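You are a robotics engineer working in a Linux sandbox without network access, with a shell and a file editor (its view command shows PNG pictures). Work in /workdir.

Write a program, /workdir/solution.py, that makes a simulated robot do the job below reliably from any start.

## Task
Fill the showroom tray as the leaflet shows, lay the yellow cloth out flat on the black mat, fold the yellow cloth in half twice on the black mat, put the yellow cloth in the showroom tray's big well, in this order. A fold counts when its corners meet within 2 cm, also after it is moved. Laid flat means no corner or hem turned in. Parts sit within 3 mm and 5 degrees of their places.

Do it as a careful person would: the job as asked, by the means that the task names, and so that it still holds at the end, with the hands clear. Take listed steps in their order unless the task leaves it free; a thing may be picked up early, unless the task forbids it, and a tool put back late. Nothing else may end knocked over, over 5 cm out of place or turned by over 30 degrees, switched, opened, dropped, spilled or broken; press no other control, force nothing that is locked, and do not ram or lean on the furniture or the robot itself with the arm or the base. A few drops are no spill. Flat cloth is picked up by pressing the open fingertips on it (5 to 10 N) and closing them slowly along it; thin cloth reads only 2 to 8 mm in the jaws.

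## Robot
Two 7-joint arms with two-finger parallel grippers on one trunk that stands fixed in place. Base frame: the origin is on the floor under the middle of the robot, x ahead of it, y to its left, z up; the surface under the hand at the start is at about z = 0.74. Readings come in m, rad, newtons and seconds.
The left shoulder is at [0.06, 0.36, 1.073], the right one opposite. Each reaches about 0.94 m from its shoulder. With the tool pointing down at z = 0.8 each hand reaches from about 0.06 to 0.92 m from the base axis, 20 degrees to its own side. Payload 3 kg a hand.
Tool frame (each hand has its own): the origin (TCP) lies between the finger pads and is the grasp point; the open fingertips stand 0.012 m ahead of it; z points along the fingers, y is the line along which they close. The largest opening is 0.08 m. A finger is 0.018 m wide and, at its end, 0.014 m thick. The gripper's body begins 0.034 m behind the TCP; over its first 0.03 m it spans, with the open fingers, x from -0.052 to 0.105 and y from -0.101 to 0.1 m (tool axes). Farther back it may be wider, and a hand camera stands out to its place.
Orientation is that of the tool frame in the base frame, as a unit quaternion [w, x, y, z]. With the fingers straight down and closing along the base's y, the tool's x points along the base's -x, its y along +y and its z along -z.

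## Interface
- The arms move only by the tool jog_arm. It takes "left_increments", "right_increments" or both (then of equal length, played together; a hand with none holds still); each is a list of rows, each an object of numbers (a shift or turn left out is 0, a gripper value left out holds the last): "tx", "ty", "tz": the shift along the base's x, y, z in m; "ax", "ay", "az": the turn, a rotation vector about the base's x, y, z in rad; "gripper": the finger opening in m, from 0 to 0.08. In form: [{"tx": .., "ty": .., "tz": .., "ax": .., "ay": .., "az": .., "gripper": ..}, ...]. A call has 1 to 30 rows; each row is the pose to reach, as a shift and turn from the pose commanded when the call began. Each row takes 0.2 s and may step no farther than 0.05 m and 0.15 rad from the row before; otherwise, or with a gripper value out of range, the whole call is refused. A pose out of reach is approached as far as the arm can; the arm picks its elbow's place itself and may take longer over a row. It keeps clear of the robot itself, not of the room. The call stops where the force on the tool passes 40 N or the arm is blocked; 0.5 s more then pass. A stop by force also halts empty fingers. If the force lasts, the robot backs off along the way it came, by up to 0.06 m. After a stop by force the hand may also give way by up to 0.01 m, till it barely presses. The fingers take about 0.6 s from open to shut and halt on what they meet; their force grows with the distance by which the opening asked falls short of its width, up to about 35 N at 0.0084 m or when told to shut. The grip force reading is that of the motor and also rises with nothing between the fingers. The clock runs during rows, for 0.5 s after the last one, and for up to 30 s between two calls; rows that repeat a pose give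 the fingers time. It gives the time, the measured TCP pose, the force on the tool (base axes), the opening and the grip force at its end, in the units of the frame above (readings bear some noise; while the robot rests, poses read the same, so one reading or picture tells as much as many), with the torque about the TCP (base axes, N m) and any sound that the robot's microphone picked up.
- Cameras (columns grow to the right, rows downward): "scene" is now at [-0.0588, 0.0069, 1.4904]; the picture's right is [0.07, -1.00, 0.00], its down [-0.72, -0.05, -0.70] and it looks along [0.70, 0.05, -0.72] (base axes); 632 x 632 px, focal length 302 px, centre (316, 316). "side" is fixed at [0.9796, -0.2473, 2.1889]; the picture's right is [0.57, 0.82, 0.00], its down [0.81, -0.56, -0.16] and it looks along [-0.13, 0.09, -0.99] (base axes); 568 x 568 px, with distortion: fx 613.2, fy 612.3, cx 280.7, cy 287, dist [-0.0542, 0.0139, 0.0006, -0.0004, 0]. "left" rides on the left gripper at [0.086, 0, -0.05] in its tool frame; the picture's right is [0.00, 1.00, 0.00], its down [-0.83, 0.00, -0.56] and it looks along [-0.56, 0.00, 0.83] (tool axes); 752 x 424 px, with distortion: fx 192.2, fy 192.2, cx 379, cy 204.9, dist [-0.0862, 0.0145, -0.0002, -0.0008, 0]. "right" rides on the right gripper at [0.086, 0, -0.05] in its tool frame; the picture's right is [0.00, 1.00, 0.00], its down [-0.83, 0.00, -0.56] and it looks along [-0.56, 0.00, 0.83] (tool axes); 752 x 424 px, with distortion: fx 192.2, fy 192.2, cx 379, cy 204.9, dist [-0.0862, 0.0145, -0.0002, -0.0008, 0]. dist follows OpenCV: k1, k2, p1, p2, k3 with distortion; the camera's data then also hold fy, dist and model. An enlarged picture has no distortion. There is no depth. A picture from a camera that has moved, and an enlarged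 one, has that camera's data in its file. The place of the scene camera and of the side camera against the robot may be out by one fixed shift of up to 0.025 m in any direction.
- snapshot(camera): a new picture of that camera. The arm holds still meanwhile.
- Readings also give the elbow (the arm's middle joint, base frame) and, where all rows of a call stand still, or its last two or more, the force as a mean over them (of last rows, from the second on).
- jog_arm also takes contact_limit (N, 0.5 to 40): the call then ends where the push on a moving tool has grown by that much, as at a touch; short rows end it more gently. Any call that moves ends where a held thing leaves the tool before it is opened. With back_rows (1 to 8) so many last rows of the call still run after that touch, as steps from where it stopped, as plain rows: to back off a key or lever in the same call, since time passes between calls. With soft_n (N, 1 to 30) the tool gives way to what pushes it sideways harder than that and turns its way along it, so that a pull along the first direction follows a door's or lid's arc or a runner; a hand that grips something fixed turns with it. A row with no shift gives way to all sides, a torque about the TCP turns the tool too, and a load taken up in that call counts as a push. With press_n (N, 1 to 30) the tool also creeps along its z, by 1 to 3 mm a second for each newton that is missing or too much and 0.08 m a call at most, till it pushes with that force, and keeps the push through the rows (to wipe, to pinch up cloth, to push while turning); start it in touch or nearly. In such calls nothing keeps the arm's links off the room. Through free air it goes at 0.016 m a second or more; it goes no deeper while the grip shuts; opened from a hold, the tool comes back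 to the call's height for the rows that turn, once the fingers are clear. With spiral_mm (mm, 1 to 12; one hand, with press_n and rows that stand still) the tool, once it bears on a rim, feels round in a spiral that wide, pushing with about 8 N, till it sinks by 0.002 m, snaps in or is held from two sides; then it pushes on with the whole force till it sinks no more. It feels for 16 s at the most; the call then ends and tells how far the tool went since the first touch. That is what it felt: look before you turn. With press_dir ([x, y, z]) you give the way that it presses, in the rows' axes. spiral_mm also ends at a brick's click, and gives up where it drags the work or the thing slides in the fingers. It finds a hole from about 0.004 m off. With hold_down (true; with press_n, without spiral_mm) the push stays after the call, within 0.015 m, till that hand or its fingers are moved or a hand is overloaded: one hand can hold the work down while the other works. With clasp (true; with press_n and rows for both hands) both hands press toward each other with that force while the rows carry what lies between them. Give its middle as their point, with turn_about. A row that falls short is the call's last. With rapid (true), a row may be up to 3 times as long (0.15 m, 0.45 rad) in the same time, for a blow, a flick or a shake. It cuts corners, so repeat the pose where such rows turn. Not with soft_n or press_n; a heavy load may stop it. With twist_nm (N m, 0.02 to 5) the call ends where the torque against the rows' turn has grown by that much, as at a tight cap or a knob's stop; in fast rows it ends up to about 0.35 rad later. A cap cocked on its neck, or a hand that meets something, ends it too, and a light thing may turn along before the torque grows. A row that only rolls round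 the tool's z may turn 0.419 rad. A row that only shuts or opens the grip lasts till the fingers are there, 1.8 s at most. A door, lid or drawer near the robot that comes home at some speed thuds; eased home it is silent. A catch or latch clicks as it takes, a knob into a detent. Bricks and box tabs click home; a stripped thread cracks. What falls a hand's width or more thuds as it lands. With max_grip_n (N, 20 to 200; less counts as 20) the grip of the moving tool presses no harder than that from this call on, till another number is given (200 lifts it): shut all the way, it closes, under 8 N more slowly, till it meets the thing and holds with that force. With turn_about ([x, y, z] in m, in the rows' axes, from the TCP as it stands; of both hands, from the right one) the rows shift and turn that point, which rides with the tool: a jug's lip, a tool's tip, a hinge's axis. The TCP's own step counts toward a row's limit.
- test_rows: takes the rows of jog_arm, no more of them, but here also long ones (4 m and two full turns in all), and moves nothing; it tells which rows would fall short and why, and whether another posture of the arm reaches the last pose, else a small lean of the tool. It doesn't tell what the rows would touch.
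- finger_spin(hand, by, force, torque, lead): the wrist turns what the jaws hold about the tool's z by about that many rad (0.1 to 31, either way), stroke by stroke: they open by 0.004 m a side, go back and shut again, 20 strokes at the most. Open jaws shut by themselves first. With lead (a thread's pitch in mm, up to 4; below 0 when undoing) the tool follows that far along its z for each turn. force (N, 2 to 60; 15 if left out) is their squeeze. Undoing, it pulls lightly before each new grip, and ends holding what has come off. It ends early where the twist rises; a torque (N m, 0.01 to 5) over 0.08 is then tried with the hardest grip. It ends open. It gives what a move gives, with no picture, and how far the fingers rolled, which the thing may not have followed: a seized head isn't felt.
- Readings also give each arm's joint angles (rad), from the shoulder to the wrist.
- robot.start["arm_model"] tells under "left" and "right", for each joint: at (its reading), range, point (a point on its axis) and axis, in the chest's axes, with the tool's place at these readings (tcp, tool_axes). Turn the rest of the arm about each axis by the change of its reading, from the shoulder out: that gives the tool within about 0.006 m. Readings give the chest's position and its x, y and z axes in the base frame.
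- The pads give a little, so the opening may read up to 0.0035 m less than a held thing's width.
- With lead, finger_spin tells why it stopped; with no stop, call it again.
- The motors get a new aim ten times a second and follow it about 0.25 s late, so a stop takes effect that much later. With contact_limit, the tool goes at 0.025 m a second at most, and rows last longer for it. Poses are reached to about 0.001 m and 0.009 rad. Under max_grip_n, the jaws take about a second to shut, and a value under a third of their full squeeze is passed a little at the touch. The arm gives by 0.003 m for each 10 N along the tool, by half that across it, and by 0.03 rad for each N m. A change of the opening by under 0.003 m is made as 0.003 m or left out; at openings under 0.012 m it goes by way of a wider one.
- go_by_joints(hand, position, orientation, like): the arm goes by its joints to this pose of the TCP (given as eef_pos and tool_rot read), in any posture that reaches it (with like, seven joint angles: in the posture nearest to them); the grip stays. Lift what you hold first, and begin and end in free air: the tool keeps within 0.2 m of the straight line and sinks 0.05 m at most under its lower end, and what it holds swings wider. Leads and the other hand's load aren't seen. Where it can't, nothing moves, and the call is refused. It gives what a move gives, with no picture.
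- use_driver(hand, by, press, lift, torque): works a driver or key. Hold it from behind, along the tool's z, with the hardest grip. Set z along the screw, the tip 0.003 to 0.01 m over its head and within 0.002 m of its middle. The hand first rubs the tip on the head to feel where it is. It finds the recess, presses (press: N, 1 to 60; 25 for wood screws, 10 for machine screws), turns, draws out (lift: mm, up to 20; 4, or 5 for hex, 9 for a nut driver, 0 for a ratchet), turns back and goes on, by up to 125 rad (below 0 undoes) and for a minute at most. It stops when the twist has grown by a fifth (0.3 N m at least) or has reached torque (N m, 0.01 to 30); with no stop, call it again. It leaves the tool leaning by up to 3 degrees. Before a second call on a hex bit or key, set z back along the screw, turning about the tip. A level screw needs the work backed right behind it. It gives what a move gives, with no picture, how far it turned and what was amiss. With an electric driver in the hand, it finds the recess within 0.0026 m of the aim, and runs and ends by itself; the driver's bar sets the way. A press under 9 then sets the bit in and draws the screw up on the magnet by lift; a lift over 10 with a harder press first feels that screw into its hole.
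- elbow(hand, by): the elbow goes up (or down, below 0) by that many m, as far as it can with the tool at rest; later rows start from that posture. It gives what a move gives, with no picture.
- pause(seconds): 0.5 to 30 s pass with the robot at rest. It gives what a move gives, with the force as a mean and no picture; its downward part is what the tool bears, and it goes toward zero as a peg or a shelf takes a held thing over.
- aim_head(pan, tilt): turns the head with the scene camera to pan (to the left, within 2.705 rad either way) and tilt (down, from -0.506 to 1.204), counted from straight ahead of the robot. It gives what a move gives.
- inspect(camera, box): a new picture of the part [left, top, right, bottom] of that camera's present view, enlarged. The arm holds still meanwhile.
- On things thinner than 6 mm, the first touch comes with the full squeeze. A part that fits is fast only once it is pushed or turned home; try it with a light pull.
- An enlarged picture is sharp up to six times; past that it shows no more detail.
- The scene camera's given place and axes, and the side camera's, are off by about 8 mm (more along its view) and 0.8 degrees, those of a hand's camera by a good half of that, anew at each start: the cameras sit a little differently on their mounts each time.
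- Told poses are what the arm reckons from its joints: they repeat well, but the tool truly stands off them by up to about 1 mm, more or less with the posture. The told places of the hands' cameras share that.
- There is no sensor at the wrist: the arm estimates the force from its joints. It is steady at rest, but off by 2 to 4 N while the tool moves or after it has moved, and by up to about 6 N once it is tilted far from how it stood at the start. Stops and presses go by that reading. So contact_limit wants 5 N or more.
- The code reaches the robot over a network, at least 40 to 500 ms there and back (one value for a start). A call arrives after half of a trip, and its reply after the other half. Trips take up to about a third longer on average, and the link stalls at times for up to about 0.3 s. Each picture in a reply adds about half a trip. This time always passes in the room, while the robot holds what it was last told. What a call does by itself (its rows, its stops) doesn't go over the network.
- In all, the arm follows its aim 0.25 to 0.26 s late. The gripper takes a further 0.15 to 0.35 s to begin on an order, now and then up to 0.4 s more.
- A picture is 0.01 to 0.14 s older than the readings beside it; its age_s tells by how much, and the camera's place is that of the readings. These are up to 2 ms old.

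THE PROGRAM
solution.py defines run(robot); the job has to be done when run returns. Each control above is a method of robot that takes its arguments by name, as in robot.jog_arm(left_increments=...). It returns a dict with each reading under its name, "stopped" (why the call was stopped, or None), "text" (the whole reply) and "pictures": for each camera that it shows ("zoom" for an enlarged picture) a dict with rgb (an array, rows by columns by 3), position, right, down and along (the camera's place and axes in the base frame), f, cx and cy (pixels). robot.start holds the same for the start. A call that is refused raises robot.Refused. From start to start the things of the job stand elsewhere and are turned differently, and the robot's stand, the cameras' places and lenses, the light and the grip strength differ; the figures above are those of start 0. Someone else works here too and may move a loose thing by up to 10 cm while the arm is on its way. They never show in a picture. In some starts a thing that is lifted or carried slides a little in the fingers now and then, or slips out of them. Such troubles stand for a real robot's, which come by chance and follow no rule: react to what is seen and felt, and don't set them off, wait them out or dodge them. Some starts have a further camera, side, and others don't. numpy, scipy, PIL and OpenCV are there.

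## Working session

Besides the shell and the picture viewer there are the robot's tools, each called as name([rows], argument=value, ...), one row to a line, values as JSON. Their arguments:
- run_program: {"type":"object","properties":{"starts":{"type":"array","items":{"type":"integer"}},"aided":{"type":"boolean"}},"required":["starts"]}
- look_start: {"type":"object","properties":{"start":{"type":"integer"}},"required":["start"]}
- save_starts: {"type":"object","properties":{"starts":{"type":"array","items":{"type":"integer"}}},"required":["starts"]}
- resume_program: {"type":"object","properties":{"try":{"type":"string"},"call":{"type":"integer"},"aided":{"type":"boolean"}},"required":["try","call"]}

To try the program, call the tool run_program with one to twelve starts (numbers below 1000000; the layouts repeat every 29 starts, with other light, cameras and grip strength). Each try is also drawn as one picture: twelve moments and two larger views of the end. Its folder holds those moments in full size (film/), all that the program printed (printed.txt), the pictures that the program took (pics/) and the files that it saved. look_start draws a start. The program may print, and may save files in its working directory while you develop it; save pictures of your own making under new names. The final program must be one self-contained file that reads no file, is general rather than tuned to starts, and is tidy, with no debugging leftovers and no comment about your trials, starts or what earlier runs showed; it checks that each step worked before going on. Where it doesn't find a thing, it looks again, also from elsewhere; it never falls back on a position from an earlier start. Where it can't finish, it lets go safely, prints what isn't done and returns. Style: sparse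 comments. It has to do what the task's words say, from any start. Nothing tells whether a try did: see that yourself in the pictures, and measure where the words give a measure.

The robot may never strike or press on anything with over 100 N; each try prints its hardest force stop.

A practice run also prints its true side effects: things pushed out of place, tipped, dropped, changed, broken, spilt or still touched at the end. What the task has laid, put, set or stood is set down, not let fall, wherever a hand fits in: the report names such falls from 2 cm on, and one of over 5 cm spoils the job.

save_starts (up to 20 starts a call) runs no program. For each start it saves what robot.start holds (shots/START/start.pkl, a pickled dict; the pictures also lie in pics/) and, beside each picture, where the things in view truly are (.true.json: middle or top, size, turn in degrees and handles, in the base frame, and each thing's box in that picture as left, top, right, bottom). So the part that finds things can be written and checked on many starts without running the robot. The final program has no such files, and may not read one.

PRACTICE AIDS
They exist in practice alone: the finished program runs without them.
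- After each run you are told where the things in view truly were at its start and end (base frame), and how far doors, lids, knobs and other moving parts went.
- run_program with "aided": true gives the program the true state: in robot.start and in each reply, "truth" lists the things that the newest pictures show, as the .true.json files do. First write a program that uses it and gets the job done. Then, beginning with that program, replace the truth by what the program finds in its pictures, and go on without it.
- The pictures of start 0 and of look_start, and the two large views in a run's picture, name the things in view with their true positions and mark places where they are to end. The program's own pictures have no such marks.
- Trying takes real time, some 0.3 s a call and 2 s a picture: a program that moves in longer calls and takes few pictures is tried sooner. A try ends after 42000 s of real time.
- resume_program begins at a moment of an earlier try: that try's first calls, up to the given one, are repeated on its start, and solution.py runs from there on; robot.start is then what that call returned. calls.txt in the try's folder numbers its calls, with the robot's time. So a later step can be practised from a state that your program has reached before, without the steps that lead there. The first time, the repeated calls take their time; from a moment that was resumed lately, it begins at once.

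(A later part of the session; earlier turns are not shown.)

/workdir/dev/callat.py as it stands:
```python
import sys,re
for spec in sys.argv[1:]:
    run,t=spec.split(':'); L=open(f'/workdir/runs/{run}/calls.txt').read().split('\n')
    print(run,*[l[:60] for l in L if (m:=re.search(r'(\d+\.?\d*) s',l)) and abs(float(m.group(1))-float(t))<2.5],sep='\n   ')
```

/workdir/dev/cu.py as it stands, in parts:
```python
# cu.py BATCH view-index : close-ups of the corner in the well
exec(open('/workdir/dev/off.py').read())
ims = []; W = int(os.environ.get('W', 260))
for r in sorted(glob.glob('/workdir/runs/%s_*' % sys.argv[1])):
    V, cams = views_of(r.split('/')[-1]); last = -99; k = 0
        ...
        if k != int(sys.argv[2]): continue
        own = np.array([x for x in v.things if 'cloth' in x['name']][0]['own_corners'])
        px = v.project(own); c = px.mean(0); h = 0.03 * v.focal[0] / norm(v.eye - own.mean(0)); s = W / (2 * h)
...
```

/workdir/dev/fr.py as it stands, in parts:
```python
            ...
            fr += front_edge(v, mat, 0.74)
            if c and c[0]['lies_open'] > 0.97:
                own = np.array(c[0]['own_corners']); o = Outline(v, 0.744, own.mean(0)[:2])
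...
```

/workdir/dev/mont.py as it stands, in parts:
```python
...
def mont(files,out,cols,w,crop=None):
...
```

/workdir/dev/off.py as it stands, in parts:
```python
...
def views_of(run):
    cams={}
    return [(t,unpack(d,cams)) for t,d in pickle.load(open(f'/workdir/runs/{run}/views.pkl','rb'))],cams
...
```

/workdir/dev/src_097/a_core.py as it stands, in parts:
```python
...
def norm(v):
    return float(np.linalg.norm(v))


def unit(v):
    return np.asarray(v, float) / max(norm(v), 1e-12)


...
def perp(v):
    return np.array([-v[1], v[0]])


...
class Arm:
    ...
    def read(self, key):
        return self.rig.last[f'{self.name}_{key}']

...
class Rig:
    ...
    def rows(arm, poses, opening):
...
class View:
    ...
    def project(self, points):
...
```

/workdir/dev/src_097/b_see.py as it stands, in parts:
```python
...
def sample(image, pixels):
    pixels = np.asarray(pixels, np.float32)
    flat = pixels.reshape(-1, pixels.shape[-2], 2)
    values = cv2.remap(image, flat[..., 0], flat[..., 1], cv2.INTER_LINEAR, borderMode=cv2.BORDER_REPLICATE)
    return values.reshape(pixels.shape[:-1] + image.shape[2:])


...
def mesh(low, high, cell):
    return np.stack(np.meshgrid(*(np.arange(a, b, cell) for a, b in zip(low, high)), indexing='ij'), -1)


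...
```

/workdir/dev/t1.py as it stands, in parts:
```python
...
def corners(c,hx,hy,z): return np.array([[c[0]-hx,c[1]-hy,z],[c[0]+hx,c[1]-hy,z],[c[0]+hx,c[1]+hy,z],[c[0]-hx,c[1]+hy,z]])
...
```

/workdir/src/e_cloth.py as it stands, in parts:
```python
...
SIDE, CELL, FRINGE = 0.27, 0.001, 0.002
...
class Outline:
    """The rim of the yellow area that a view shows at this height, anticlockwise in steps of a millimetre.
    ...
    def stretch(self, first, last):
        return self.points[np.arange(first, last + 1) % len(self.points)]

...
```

View /workdir/tmp/m1.png

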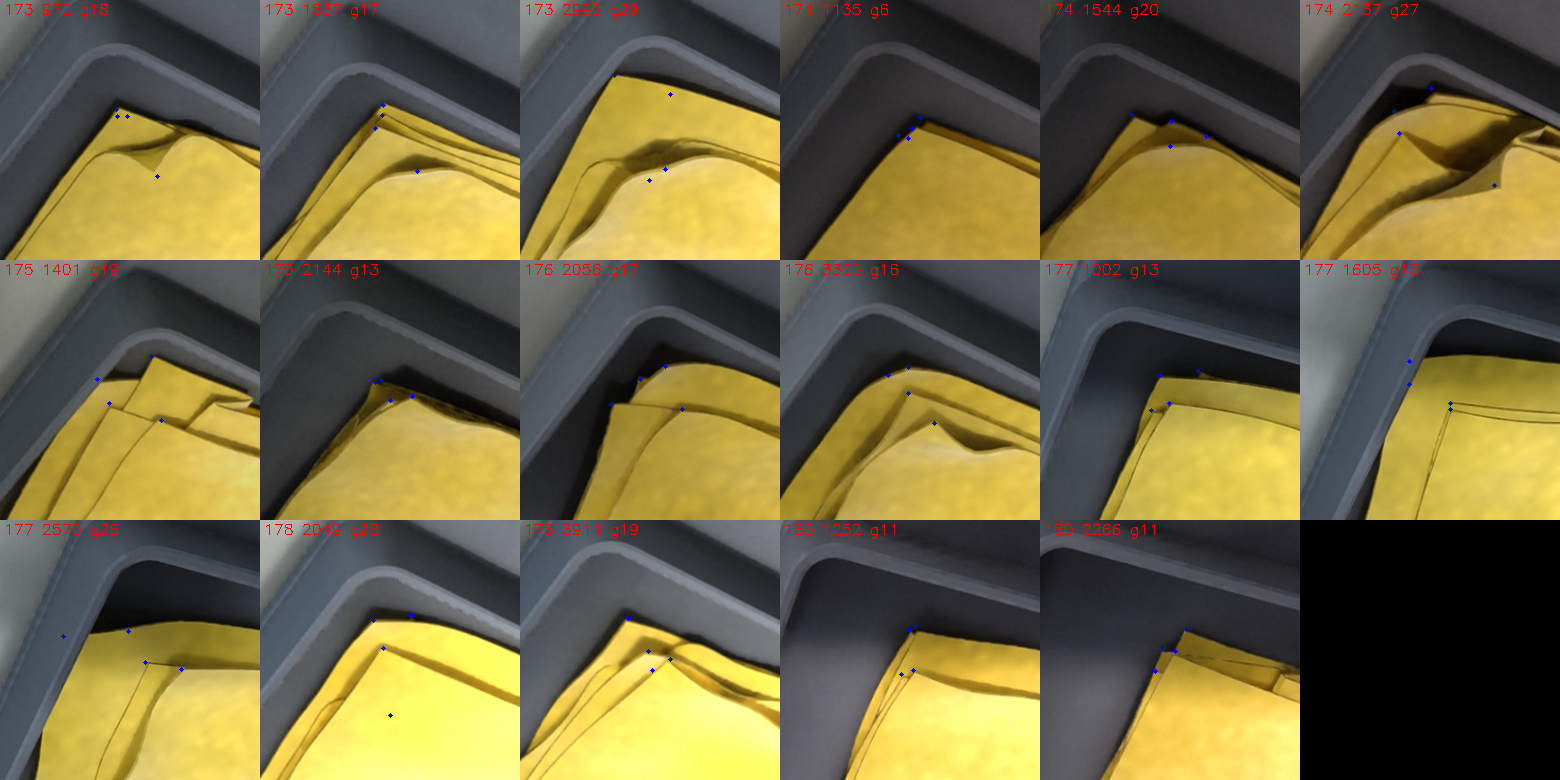

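```bash
cd /workdir && cat > dev/lay.py <<'EOF'
# corners by layer (L1 = top on the mat) in the packet's frame: u outward along the diagonal, v sideways
import sys, re, glob, math, numpy as np
for r in sorted(glob.glob('runs/%s_*' % sys.argv[1])):
    out = None
    for l in open(r + '/log.txt'):
        m = re.search(r'(\[\[.*\]\])\s*$', l)
        if '> fold_once' in l: n = 0
        if not m: continue
        c = np.array(eval(m[1]), float)
        if l.startswith('    corner'):
            n += 1
            if c[:, 2].max() < 800: k = np.argsort(c[:, 0])[:2]; top = k[np.argmax(c[k, 2] )]
            elif out is None or out[0] != 'h':
                held = np.argsort(-c[:, 2])[:2]; second = [k for k in held if k != top][0]
                mate = lambda a, b: [k for k in ((a + 1) % 4, (a - 1) % 4) if k != b][0]
                order = [top, second, mate(second, top), mate(top, second)]; out = 'h'; print('\n' + r[-3:], end=' ')
        elif 'LOOK f2' in l:
            out = 'l'; mid = np.array(re.search(r'at \[\s*(-?\d+)\s+(-?\d+)', l).groups(), float); c = c[order]
            u = c.mean(0)[:2] - mid; u /= np.linalg.norm(u); d = c[:, :2] - np.median(c[:, :2], axis=0)
            print('|', l.split()[0], ' '.join('%d,%d,%d' % (a @ u, a @ [-u[1], u[0]], z - 742) for a, z in zip(d, c[:, 2])), end=' ')
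print()
EOF
python3 dev/lay.py 101
```

```text
173 | 882 -1,0,6 1,0,3 0,0,1 0,0,1 | 902 4,-1,-18 3,0,-24 -3,0,-28 -4,3,-27 | 970 0,-1,7 0,1,7 4,0,10 -11,-3,17 
173 | 1346 1,0,7 0,1,2 -1,-5,2 -1,0,1 | 1368 8,-2,-11 0,0,-14 -1,-6,-13 -1,0,-11 | 1433 6,-2,7 3,-1,15 -4,1,14 -10,-4,15 
173 | 1745 0,0,7 -1,0,8 0,0,1 0,0,1 | 1772 2,0,-11 4,-2,-10 -9,5,-20 -2,0,-17 | 1834 0,0,8 2,-1,7 -10,-5,17 0,1,13 
173 | 2190 1,1,9 4,4,3 -1,-1,2 -1,-2,2 | 2212 8,-1,-20 6,2,-25 -5,0,-28 -7,-1,-28 | 2273 7,-3,7 0,-1,16 0,1,19 -163,75,27 
173 | 2902 -1,5,11 8,-3,6 -12,-1,3 3,-1,1 | 2930 6,2,-4 10,-3,-15 -11,-1,-9 -5,2,-25 | 2992 4,-3,7 14,6,7 -13,7,12 -3,2,21 
174 | 1042 0,0,8 -1,-3,2 0,0,2 2,0,1 | 1062 4,-1,-4 -1,-4,-15 0,0,-16 0,1,-17 | 1132 1,-2,8 -1,2,9 -2,0,10 2,0,12 
174 | 1446 -16,10,9 -3,-11,2 0,0,2 0,0,1 | 1474 -1,5,3 3,-14,-16 2,0,-21 -2,0,-26 | 1541 -7,-9,7 3,7,9 1,-1,11 0,0,18 
174 | 2014 0,3,7 3,-4,1 -1,-3,2 1,2,1 | 2033 0,3,7 3,-4,1 -1,-3,2 1,2,1 | 2062 5,0,-16 1,-2,-22 -3,-3,-18 -10,7,-26 | 2133 3,-4,10 5,4,16 -4,5,12 -13,-11,27 
175 | 1297 5,-4,1 4,8,4 -1,-3,1 -4,3,1 | 1327 2,-4,-22 4,7,-17 -2,-2,-18 -7,5,-16 | 1397 6,4,11 5,-8,7 -1,3,10 -9,-6,12 
175 | 2036 -2,-1,12 0,-1,10 0,1,1 1,3,1 | 2068 2,-3,-2 2,-5,-10 -2,3,-20 -2,6,-19 | 2141 0,0,7 0,2,7 0,0,16 1,-5,17 
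176 | 1952 1,0,6 1,8,1 -1,-7,4 -1,0,1 | 1976 4,-2,-19 1,8,-23 -1,-8,-23 -3,2,-23 | 2053 0,0,10 4,-7,15 0,8,14 -9,-6,14 
176 | 3223 -1,-2,12 1,0,6 0,0,6 0,0,4 | 3247 1,-3,-7 0,0,-13 0,0,-13 -6,2,-18 | 3316 0,1,7 5,-3,12 0,-1,14 -7,-5,18 
177 | 887 1,5,4 5,-2,2 -3,-3,2 0,0,1 | 908 2,4,0 5,-3,-3 -3,-4,-4 -1,1,-7 | 926 3,5,-1 6,-3,-5 -4,-3,-5 -1,1,-9 | 999 -2,-7,7 2,0,10 -3,5,11 -2,0,14 
177 | 1512 0,0,5 3,4,1 0,0,1 0,-2,1 | 1531 2,-1,-15 3,4,-21 -1,1,-21 -1,0,-21 | 1602 4,2,8 10,0,10 -4,-2,10 -4,-1,11 
177 | 2033 -5,2,11 2,0,5 -3,-9,2 0,0,1 | 2054 4,0,-16 2,-1,-30 -5,-7,-29 -8,3,-34 | 2130 1,-7,7 8,-2,10 -6,12,15 -11,-2,19 
177 | 2468 0,5,9 5,-8,7 0,0,4 0,0,1 | 2488 5,1,-8 4,-12,-18 -5,-1,-13 -9,6,-17 | 2566 4,0,11 13,11,13 -4,0,11 -6,-5,17 
178 | 1044 6,-2,9 0,10,5 2,0,2 -2,0,2 | 1064 8,-2,-1 2,6,-1 0,0,-9 -3,0,-6 | 1127 8,3,7 2,-6,7 0,3,12 -5,1,11 
178 | 1552 -1,5,5 8,-3,1 0,-2,2 0,0,1 | 1573 2,2,0 8,-5,-5 -2,-2,-2 -4,4,-2 | 1588 4,2,-4 7,-4,-11 -4,-2,-8 -6,5,-11 | 1658 0,0,7 10,8,9 -5,5,10 -4,-3,12 
178 | 1954 1,8,4 7,-1,2 -19,-6,2 1,-2,2 | 1981 3,5,-10 8,-2,-16 -18,-4,-4 -1,0,-14 | 2046 2,-5,7 7,3,11 -20,6,12 0,2,12 
178 | 2982 1,9,8 -7,-24,2 -11,-5,3 7,7,1 | 3004 9,8,-1 -9,-24,-5 -13,-3,0 1,9,-7 | 3020 11,8,-5 -7,-23,-7 -12,-4,-1 1,9,-10 
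178 | 3810 -13,1,10 -1,-2,13 1,3,2 3,1,2 | 3829 -7,0,6 3,-5,7 0,5,-5 2,2,-6 | 3845 -5,0,3 5,-5,3 0,4,-10 2,1,-13 | 3911 -10,2,8 7,4,10 -2,-2,15 2,2,16 
180 | 1154 0,0,10 2,4,7 -3,0,3 0,0,1 | 1174 2,0,-6 4,3,-9 -2,0,-11 -5,2,-20 | 1248 3,-1,10 3,-2,10 -4,4,12 -3,1,15 
180 | 2165 -4,7,12 0,-1,7 0,-2,1 0,1,1 | 2186 -1,4,9 0,-2,3 0,-2,-2 0,2,-5 | 2263 1,-5,7 0,1,8 -3,4,10 0,-1,11 
```

```bash
cd /workdir && for s in 173 174 175 176 177 178 180; do grep -E "LOOK|> fold_once|^    corner" runs/101_start$s/log.txt | grep -B1 -A1 "> fold_once" | grep -v "^--\|> fold_once" | sed -E 's/LOOK f0//; s/at \[[^]]*\]//; s/\| open [0-9.]+//; s/corner.*expected \[[^]]*\]//; s/, /,/g' | awk -v s=$s '/sides/{p=$0; next}{print s, p, $0}' | tr -s ' '; done
```

```text
173 753 104% sides [271 273 273 273] diag [386 385] dent 3 bulge 8 gaps [271 270 272 271 384 383] top 0.749 [[481,87,724],[668,-109,745],[671,-111,742],[484,84,718]]
173 1213 103% sides [263 270 265 272] diag [373 383] dent 1 bulge 12 gaps [264 260 270 264 383 365] top 0.752 [[671,-111,741],[491,83,720],[480,87,722],[665,-108,741]]
173 1620 106% sides [274 273 273 269] diag [382 387] dent 0 bulge 7 gaps [266 271 274 269 385 378] top 0.75 [[482,86,723],[668,-107,749],[672,-113,742],[484,83,724]]
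173 2059 105% sides [265 266 267 273] diag [372 385] dent 0 bulge 11 gaps [266 261 270 263 383 366] top 0.751 [[672,-111,742],[491,84,724],[479,86,729],[667,-108,742]]
173 2779 105% sides [261 276 274 268] diag [387 377] dent 0 bulge 11 gaps [271 262 252 261 380 359] top 0.752 [[480,88,728],[482,83,738],[668,-105,758],[675,-91,748]]
174 916 107% sides [275 274 283 269] diag [392 387] dent 4 bulge 6 gaps [268 273 268 274 383 383] top 0.755 [[673,-109,741],[481,85,726],[489,89,716],[670,-107,741]]
174 1321 104% sides [273 270 259 264] diag [377 376] dent 3 bulge 12 gaps [268 272 253 249 369 367] top 0.759 [[483,87,726],[671,-110,743],[671,-110,750],[490,78,749]]
174 1883 102% sides [270 268 274 259] diag [383 374] dent 2 bulge 10 gaps [255 265 258 263 371 366] top 0.756 [[665,-108,758],[485,81,727],[488,91,723],[670,-108,741]]
175 1158 104% sides [274 274 267 268] diag [376 390] dent 3 bulge 7 gaps [265 270 268 269 383 375] top 0.752 [[485,120,730],[489,106,730],[690,-80,741],[670,-78,743]]
175 1902 104% sides [270 273 271 268] diag [384 382] dent 1 bulge 5 gaps [270 265 265 272 378 380] top 0.752 [[676,-83,745],[670,-82,745],[484,115,737],[487,116,726]]
176 1817 104% sides [277 272 275 267] diag [381 390] dent 4 bulge 5 gaps [271 266 270 268 383 377] top 0.752 [[533,91,730],[540,78,723],[734,-111,742],[720,-111,743]]
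176 3086 103% sides [265 270 273 270] diag [383 380] dent 6 bulge 8 gaps [268 262 267 270 377 378] top 0.753 [[535,83,731],[724,-110,752],[731,-111,748],[539,80,725]]
177 750 105% sides [268 264 278 272] diag [390 375] dent 2 bulge 10 gaps [262 268 270 274 385 374] top 0.752 [[531,90,723],[718,-107,741],[721,-113,742],[530,84,727]]
177 1364 104% sides [272 274 268 269] diag [385 381] dent 3 bulge 6 gaps [264 271 271 270 379 382] top 0.75 [[536,89,731],[536,83,722],[727,-111,741],[722,-111,741]]
177 1891 104% sides [274 273 272 266] diag [387 381] dent 4 bulge 7 gaps [268 268 265 260 378 372] top 0.754 [[723,-112,751],[735,-104,744],[537,82,731],[538,82,740]]
177 2323 105% sides [269 274 274 268] diag [387 380] dent 3 bulge 7 gaps [266 266 266 271 378 378] top 0.755 [[534,89,724],[532,82,732],[721,-111,745],[722,-107,741]]
178 916 103% sides [262 271 276 269] diag [390 372] dent 4 bulge 8 gaps [271 261 268 274 389 370] top 0.749 [[479,93,730],[669,-104,741],[678,-111,741],[485,82,730]]
178 1432 102% sides [271 270 277 266] diag [388 378] dent 3 bulge 5 gaps [264 269 267 269 379 377] top 0.752 [[675,-111,745],[483,84,738],[482,88,731],[674,-108,741]]
178 1829 105% sides [260 279 275 267] diag [388 375] dent 2 bulge 13 gaps [262 253 266 273 386 359] top 0.753 [[480,90,730],[674,-86,745],[673,-110,746],[482,83,733]]
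178 2851 105% sides [275 275 275 273] diag [389 387] dent 5 bulge 6 gaps [262 267 272 268 380 375] top 0.758 [[480,75,732],[490,101,729],[670,-105,741],[676,-113,743]]
178 3682 106% sides [275 274 265 272] diag [375 392] dent 2 bulge 11 gaps [259 259 270 274 389 361] top 0.752 [[674,-110,747],[489,85,737],[478,91,733],[667,-108,744]]
180 1012 106% sides [272 273 268 276] diag [382 388] dent 0 bulge 7 gaps [269 268 271 273 385 380] top 0.749 [[484,91,727],[484,86,726],[675,-107,741],[670,-108,747]]
180 2017 105% sides [267 276 271 270] diag [383 383] dent 3 bulge 7 gaps [268 274 268 268 382 380] top 0.751 [[674,-111,742],[673,-110,741],[480,88,735],[481,81,739]]
```

```bash
cd /workdir && cat > dev/ears.py <<'EOF'
exec(open('/workdir/dev/off.py').read())
ims = []; n = 0; rows = []
for r in sorted(sum((glob.glob('/workdir/runs/%s_*' % b) for b in sys.argv[1:]), [])):
    V, cams = views_of(r.split('/')[-1]); prev = False
    for tag, v in V:
        if not tag.startswith('view_of'): continue
        c = [x for x in v.things if 'cloth' in x['name']]
        flat = c and c[0]['lies_open'] > 0.93 and np.array(c[0]['own_corners'])[:, 2].min() > 0.739
        if flat and not prev:
            own = np.array(c[0]['own_corners']); o = Outline(v, 0.744, own.mean(0)[:2])
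            if o.area < 0.99 * SIDE ** 2: prev = False; continue
            n += 1
            for k, p in enumerate(o.corners):
                t = own[np.argmin(np.linalg.norm(own[:, :2] - p, axis=1))]
                i = np.argmin(np.linalg.norm(o.points - p, axis=1)); lines = []
                for a, b in ((i + 30, i + 80), (i - 80, i - 30)):
                    q = o.stretch(a, b); nrm = np.linalg.svd(q - q.mean(0))[2][1]; lines.append((nrm, nrm @ q.mean(0)))
                apex = np.linalg.solve([l[0] for l in lines], [l[1] for l in lines]); u = unit(apex - o.middle)
                cut, back = (apex - p) @ u, (apex - t[:2]) @ u; rows.append((k, cut, back, t[2]))
                if back > 0.008 or t[2] > 0.749:
                    H = 0.04; W = 150; g = mesh(p - H - 0.015 * u, p + H - 0.015 * u, 2 * H / W)[::-1, ::-1]
                    im = sample(v.rgb, v.project(np.dstack([g, np.full(g.shape[:2], 0.744)])))[..., ::-1].copy()
                    cv2.putText(im, '%s %s k%d' % (r[-3:], tag.split('@')[1], k), (2, 11), 0, 0.4, (0, 0, 255), 1)
                    cv2.putText(im, 'c%.0f b%.0f z%.0f' % (1000 * cut, 1000 * back, 1000 * t[2] - 742), (2, 145), 0, 0.45, (255, 0, 0), 1); ims.append(im)
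        prev = flat
R = np.array(rows); bad = (R[:, 2] > 0.008)
print(n, 'flats; ears by corner', [int(bad[R[:, 0] == k].sum()) for k in range(4)], 'under', [int((bad & (R[:, 3] < 0.7435))[R[:, 0] == k].sum()) for k in range(4)])
print('cut good', np.round(np.percentile(R[~bad, 1], [50, 90, 97, 100]) * 1000, 1), 'cut bad', np.round(np.sort(R[bad, 1]) * 1000).astype(int))
mont(ims[:60], '/workdir/tmp/m1.png', 10, 150)
EOF
python3 dev/ears.py 101 097
```

```text
53 flats; ears by corner [8, 8, 12, 7] under [2, 6, 5, 2]
cut good [3.5 5.5 6.7 9.9] cut bad [-3 -1 -1  2  2  2  5  5  5  6  6  6  6  6  7  7  7  8  8  8  9  9  9  9 10 10 10 10 10 10 11 14 14 16 18]
```

View /workdir/tmp/m1.png

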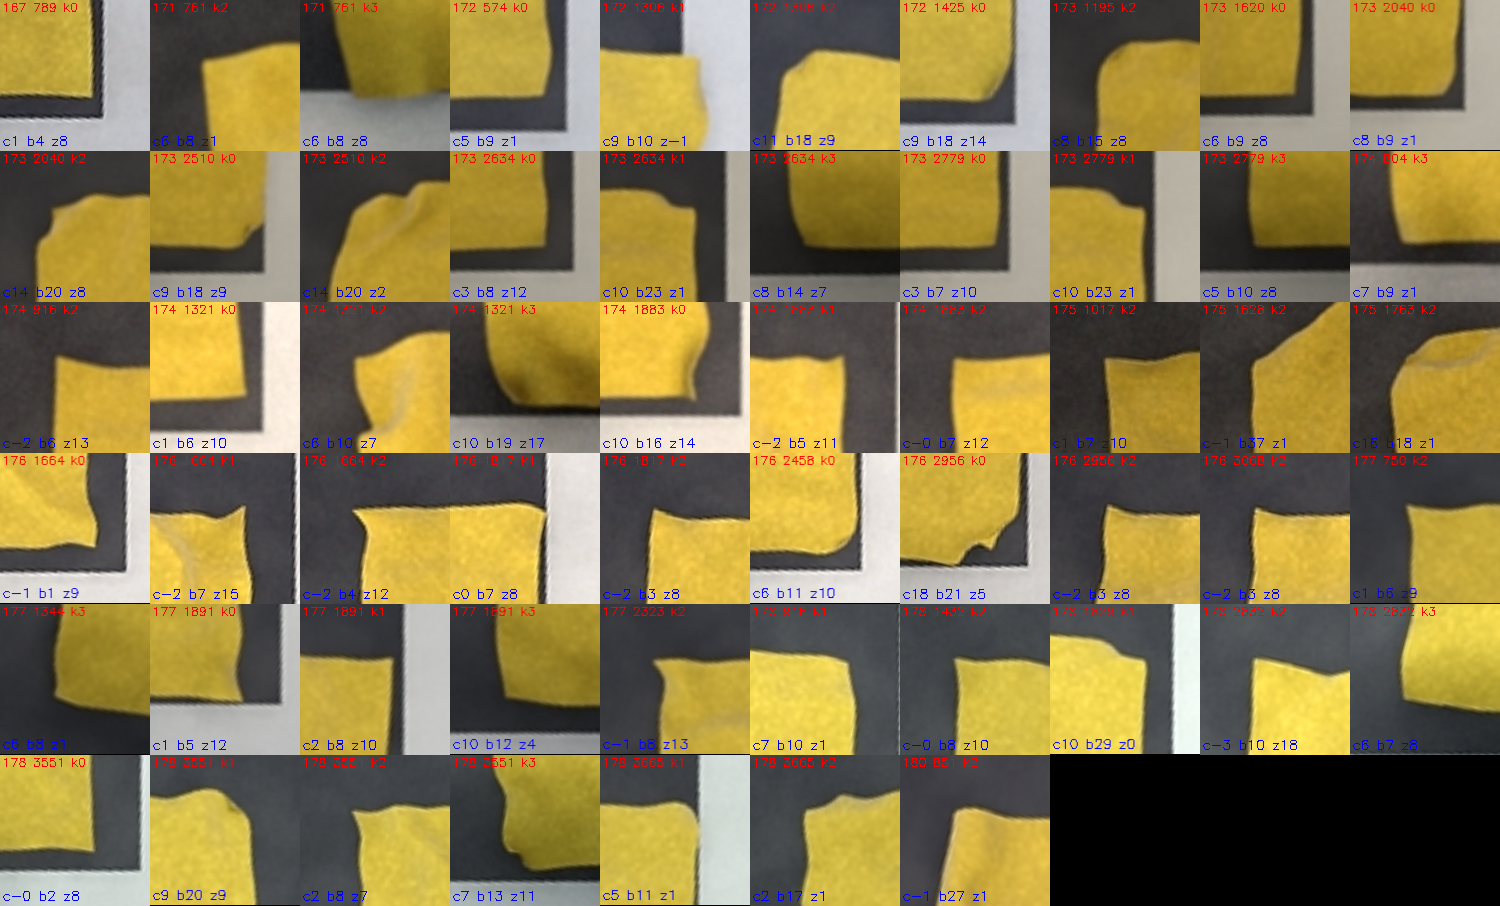

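```bash
cd /workdir && cat > dev/ears.py <<'EOF'
exec(open('/workdir/dev/off.py').read())
rows = []
for r in sorted(sum((glob.glob('/workdir/runs/%s_*' % b) for b in sys.argv[1:]), [])):
    V, cams = views_of(r.split('/')[-1]); prev = False
    for tag, v in V:
        if not tag.startswith('view_of'): continue
        c = [x for x in v.things if 'cloth' in x['name']]
        flat = c and c[0]['lies_open'] > 0.93 and np.array(c[0]['own_corners'])[:, 2].min() > 0.739
        if flat and not prev:
            own = np.array(c[0]['own_corners']); o = Outline(v, 0.744, own.mean(0)[:2])
            if o.area < 0.99 * SIDE ** 2: prev = False; continue
            for k, p in enumerate(o.corners):
                t = own[np.argmin(np.linalg.norm(own[:, :2] - p, axis=1))]; u = unit(o.middle - o.corners[k - 2])
                out = o.points @ u; end = o.points[out > out.max() - 0.005]
                rows.append((np.ptp(end @ perp(u)) * 1000, (out.max() - t[:2] @ u) * 1000, t[2] * 1000 - 742, k, int(r[-3:]), float(tag.split('@')[1])))
        prev = flat
R = np.array(sorted(rows, reverse=True)).round().astype(int)
print(len(R), 'width hidden z k start t'); print(*[' '.join(map(str, x)) for x in R[:36]], sep=' | ')
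print('missed', *[' '.join(map(str, x)) for x in R[36:] if x[1] > 4], sep=' | '); print(np.percentile(R[:, 0], [10, 50, 75]))
EOF
python3 dev/ears.py 101 097 088; grep -h -E "^(1127|1433|1658|2130) LOOK" runs/101_*/log.txt | cut -c1-130; python3 dev/callat.py 101_start180:851 101_start173:1195 101_start174:1321 101_start178:1829
```

```text
272 width hidden z k start t
40 3 5 0 176 2956 | 39 2 1 2 175 1763 | 36 16 16 1 158 1311 | 35 32 1 2 175 1628 | 34 11 9 1 178 3551 | 33 7 9 2 172 1306 | 32 7 1 2 158 1311 | 31 22 1 2 157 1781 | 29 6 11 3 178 3551 | 29 9 9 0 173 2510 | 29 7 8 2 173 1195 | 29 6 2 2 173 2510 | 28 9 14 0 172 1425 | 27 16 14 3 157 1912 | 26 5 10 0 176 2458 | 26 0 1 2 170 674 | 25 1 1 1 172 892 | 25 9 17 3 174 1321 | 24 1 1 0 173 2040 | 23 -1 -1 0 176 1117 | 22 5 7 3 173 2634 | 21 0 -1 0 176 1272 | 21 1 1 2 180 1833 | 21 0 -1 1 176 2458 | 21 -1 0 1 158 1468 | 20 5 1 1 178 3665 | 20 0 1 1 175 1017 | 20 3 4 2 157 1912 | 20 3 1 1 178 916 | 20 1 1 0 158 1468 | 20 0 1 1 160 935 | 20 -2 -1 1 173 2510 | 20 1 1 3 172 892 | 20 -2 2 3 157 1781 | 19 6 8 2 173 2040 | 19 3 2 3 180 1833
missed | 18 14 1 2 178 3665 | 17 29 1 2 180 851 | 16 7 8 1 176 1817 | 16 11 14 1 157 1286 | 16 14 1 1 173 2779 | 16 5 12 0 173 2634 | 16 5 8 3 173 2779 | 16 5 7 2 177 1891 | 15 13 1 1 173 2634 | 15 19 0 1 178 1829 | 14 13 18 2 178 2832 | 14 6 10 1 177 1891 | 14 5 8 2 176 2956 | 13 5 10 0 174 1321 | 13 9 10 1 164 924 | 13 7 10 2 175 1017 | 13 7 12 2 174 1883 | 13 5 7 1 175 1138 | 12 7 13 2 174 916 | 12 5 8 2 176 1817 | 12 5 8 2 176 3068 | 12 7 11 1 174 1883 | 11 8 13 2 177 2323 | 11 8 10 2 178 1432 | 11 6 14 0 174 1883 | 11 5 9 2 177 750 | 10 5 12 0 177 1891 | 10 9 15 1 176 1664 | 10 11 14 1 157 1781 | 10 7 12 2 176 1664 | 10 6 7 2 178 3551
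[12. 15. 17.]
1433 LOOK f2 27% at [ 643 -338] sides [138 139 143 110] diag [190 184] dent 1 bulge 20 | open 0.25 gaps [ 9  9 19  9 14 15] top 0.
2130 LOOK f2 28% at [ 696 -425] sides [135 140 130 142] diag [196 192] dent 1 bulge 18 | open 0.27 gaps [16 22  9 19 22 23] top 0.
1127 LOOK f2 26% at [ 643 -341] sides [142 140 140 109] diag [177 198] dent 4 bulge 16 | open 0.25 gaps [14  5 11 12 10 12] top 0.
1658 LOOK f2 26% at [ 647 -340] sides [140 136 142 102] diag [177 190] dent 5 bulge 19 | open 0.25 gaps [ 8 13 16  9 19  9] top 0.
101_start180
   394 848.7 s jog_arm
   395 851.0 s jog_arm
   396 851.4 s inspect
101_start173
   612 1193.1 s jog_arm
   613 1195.3 s jog_arm
   614 1195.4 s inspect
101_start174
   625 1318.6 s jog_arm
   626 1320.9 s jog_arm
   627 1321.1 s inspect
101_start178
   904 1827.0 s jog_arm
   905 1829.2 s jog_arm
   906 1829.3 s inspect
```

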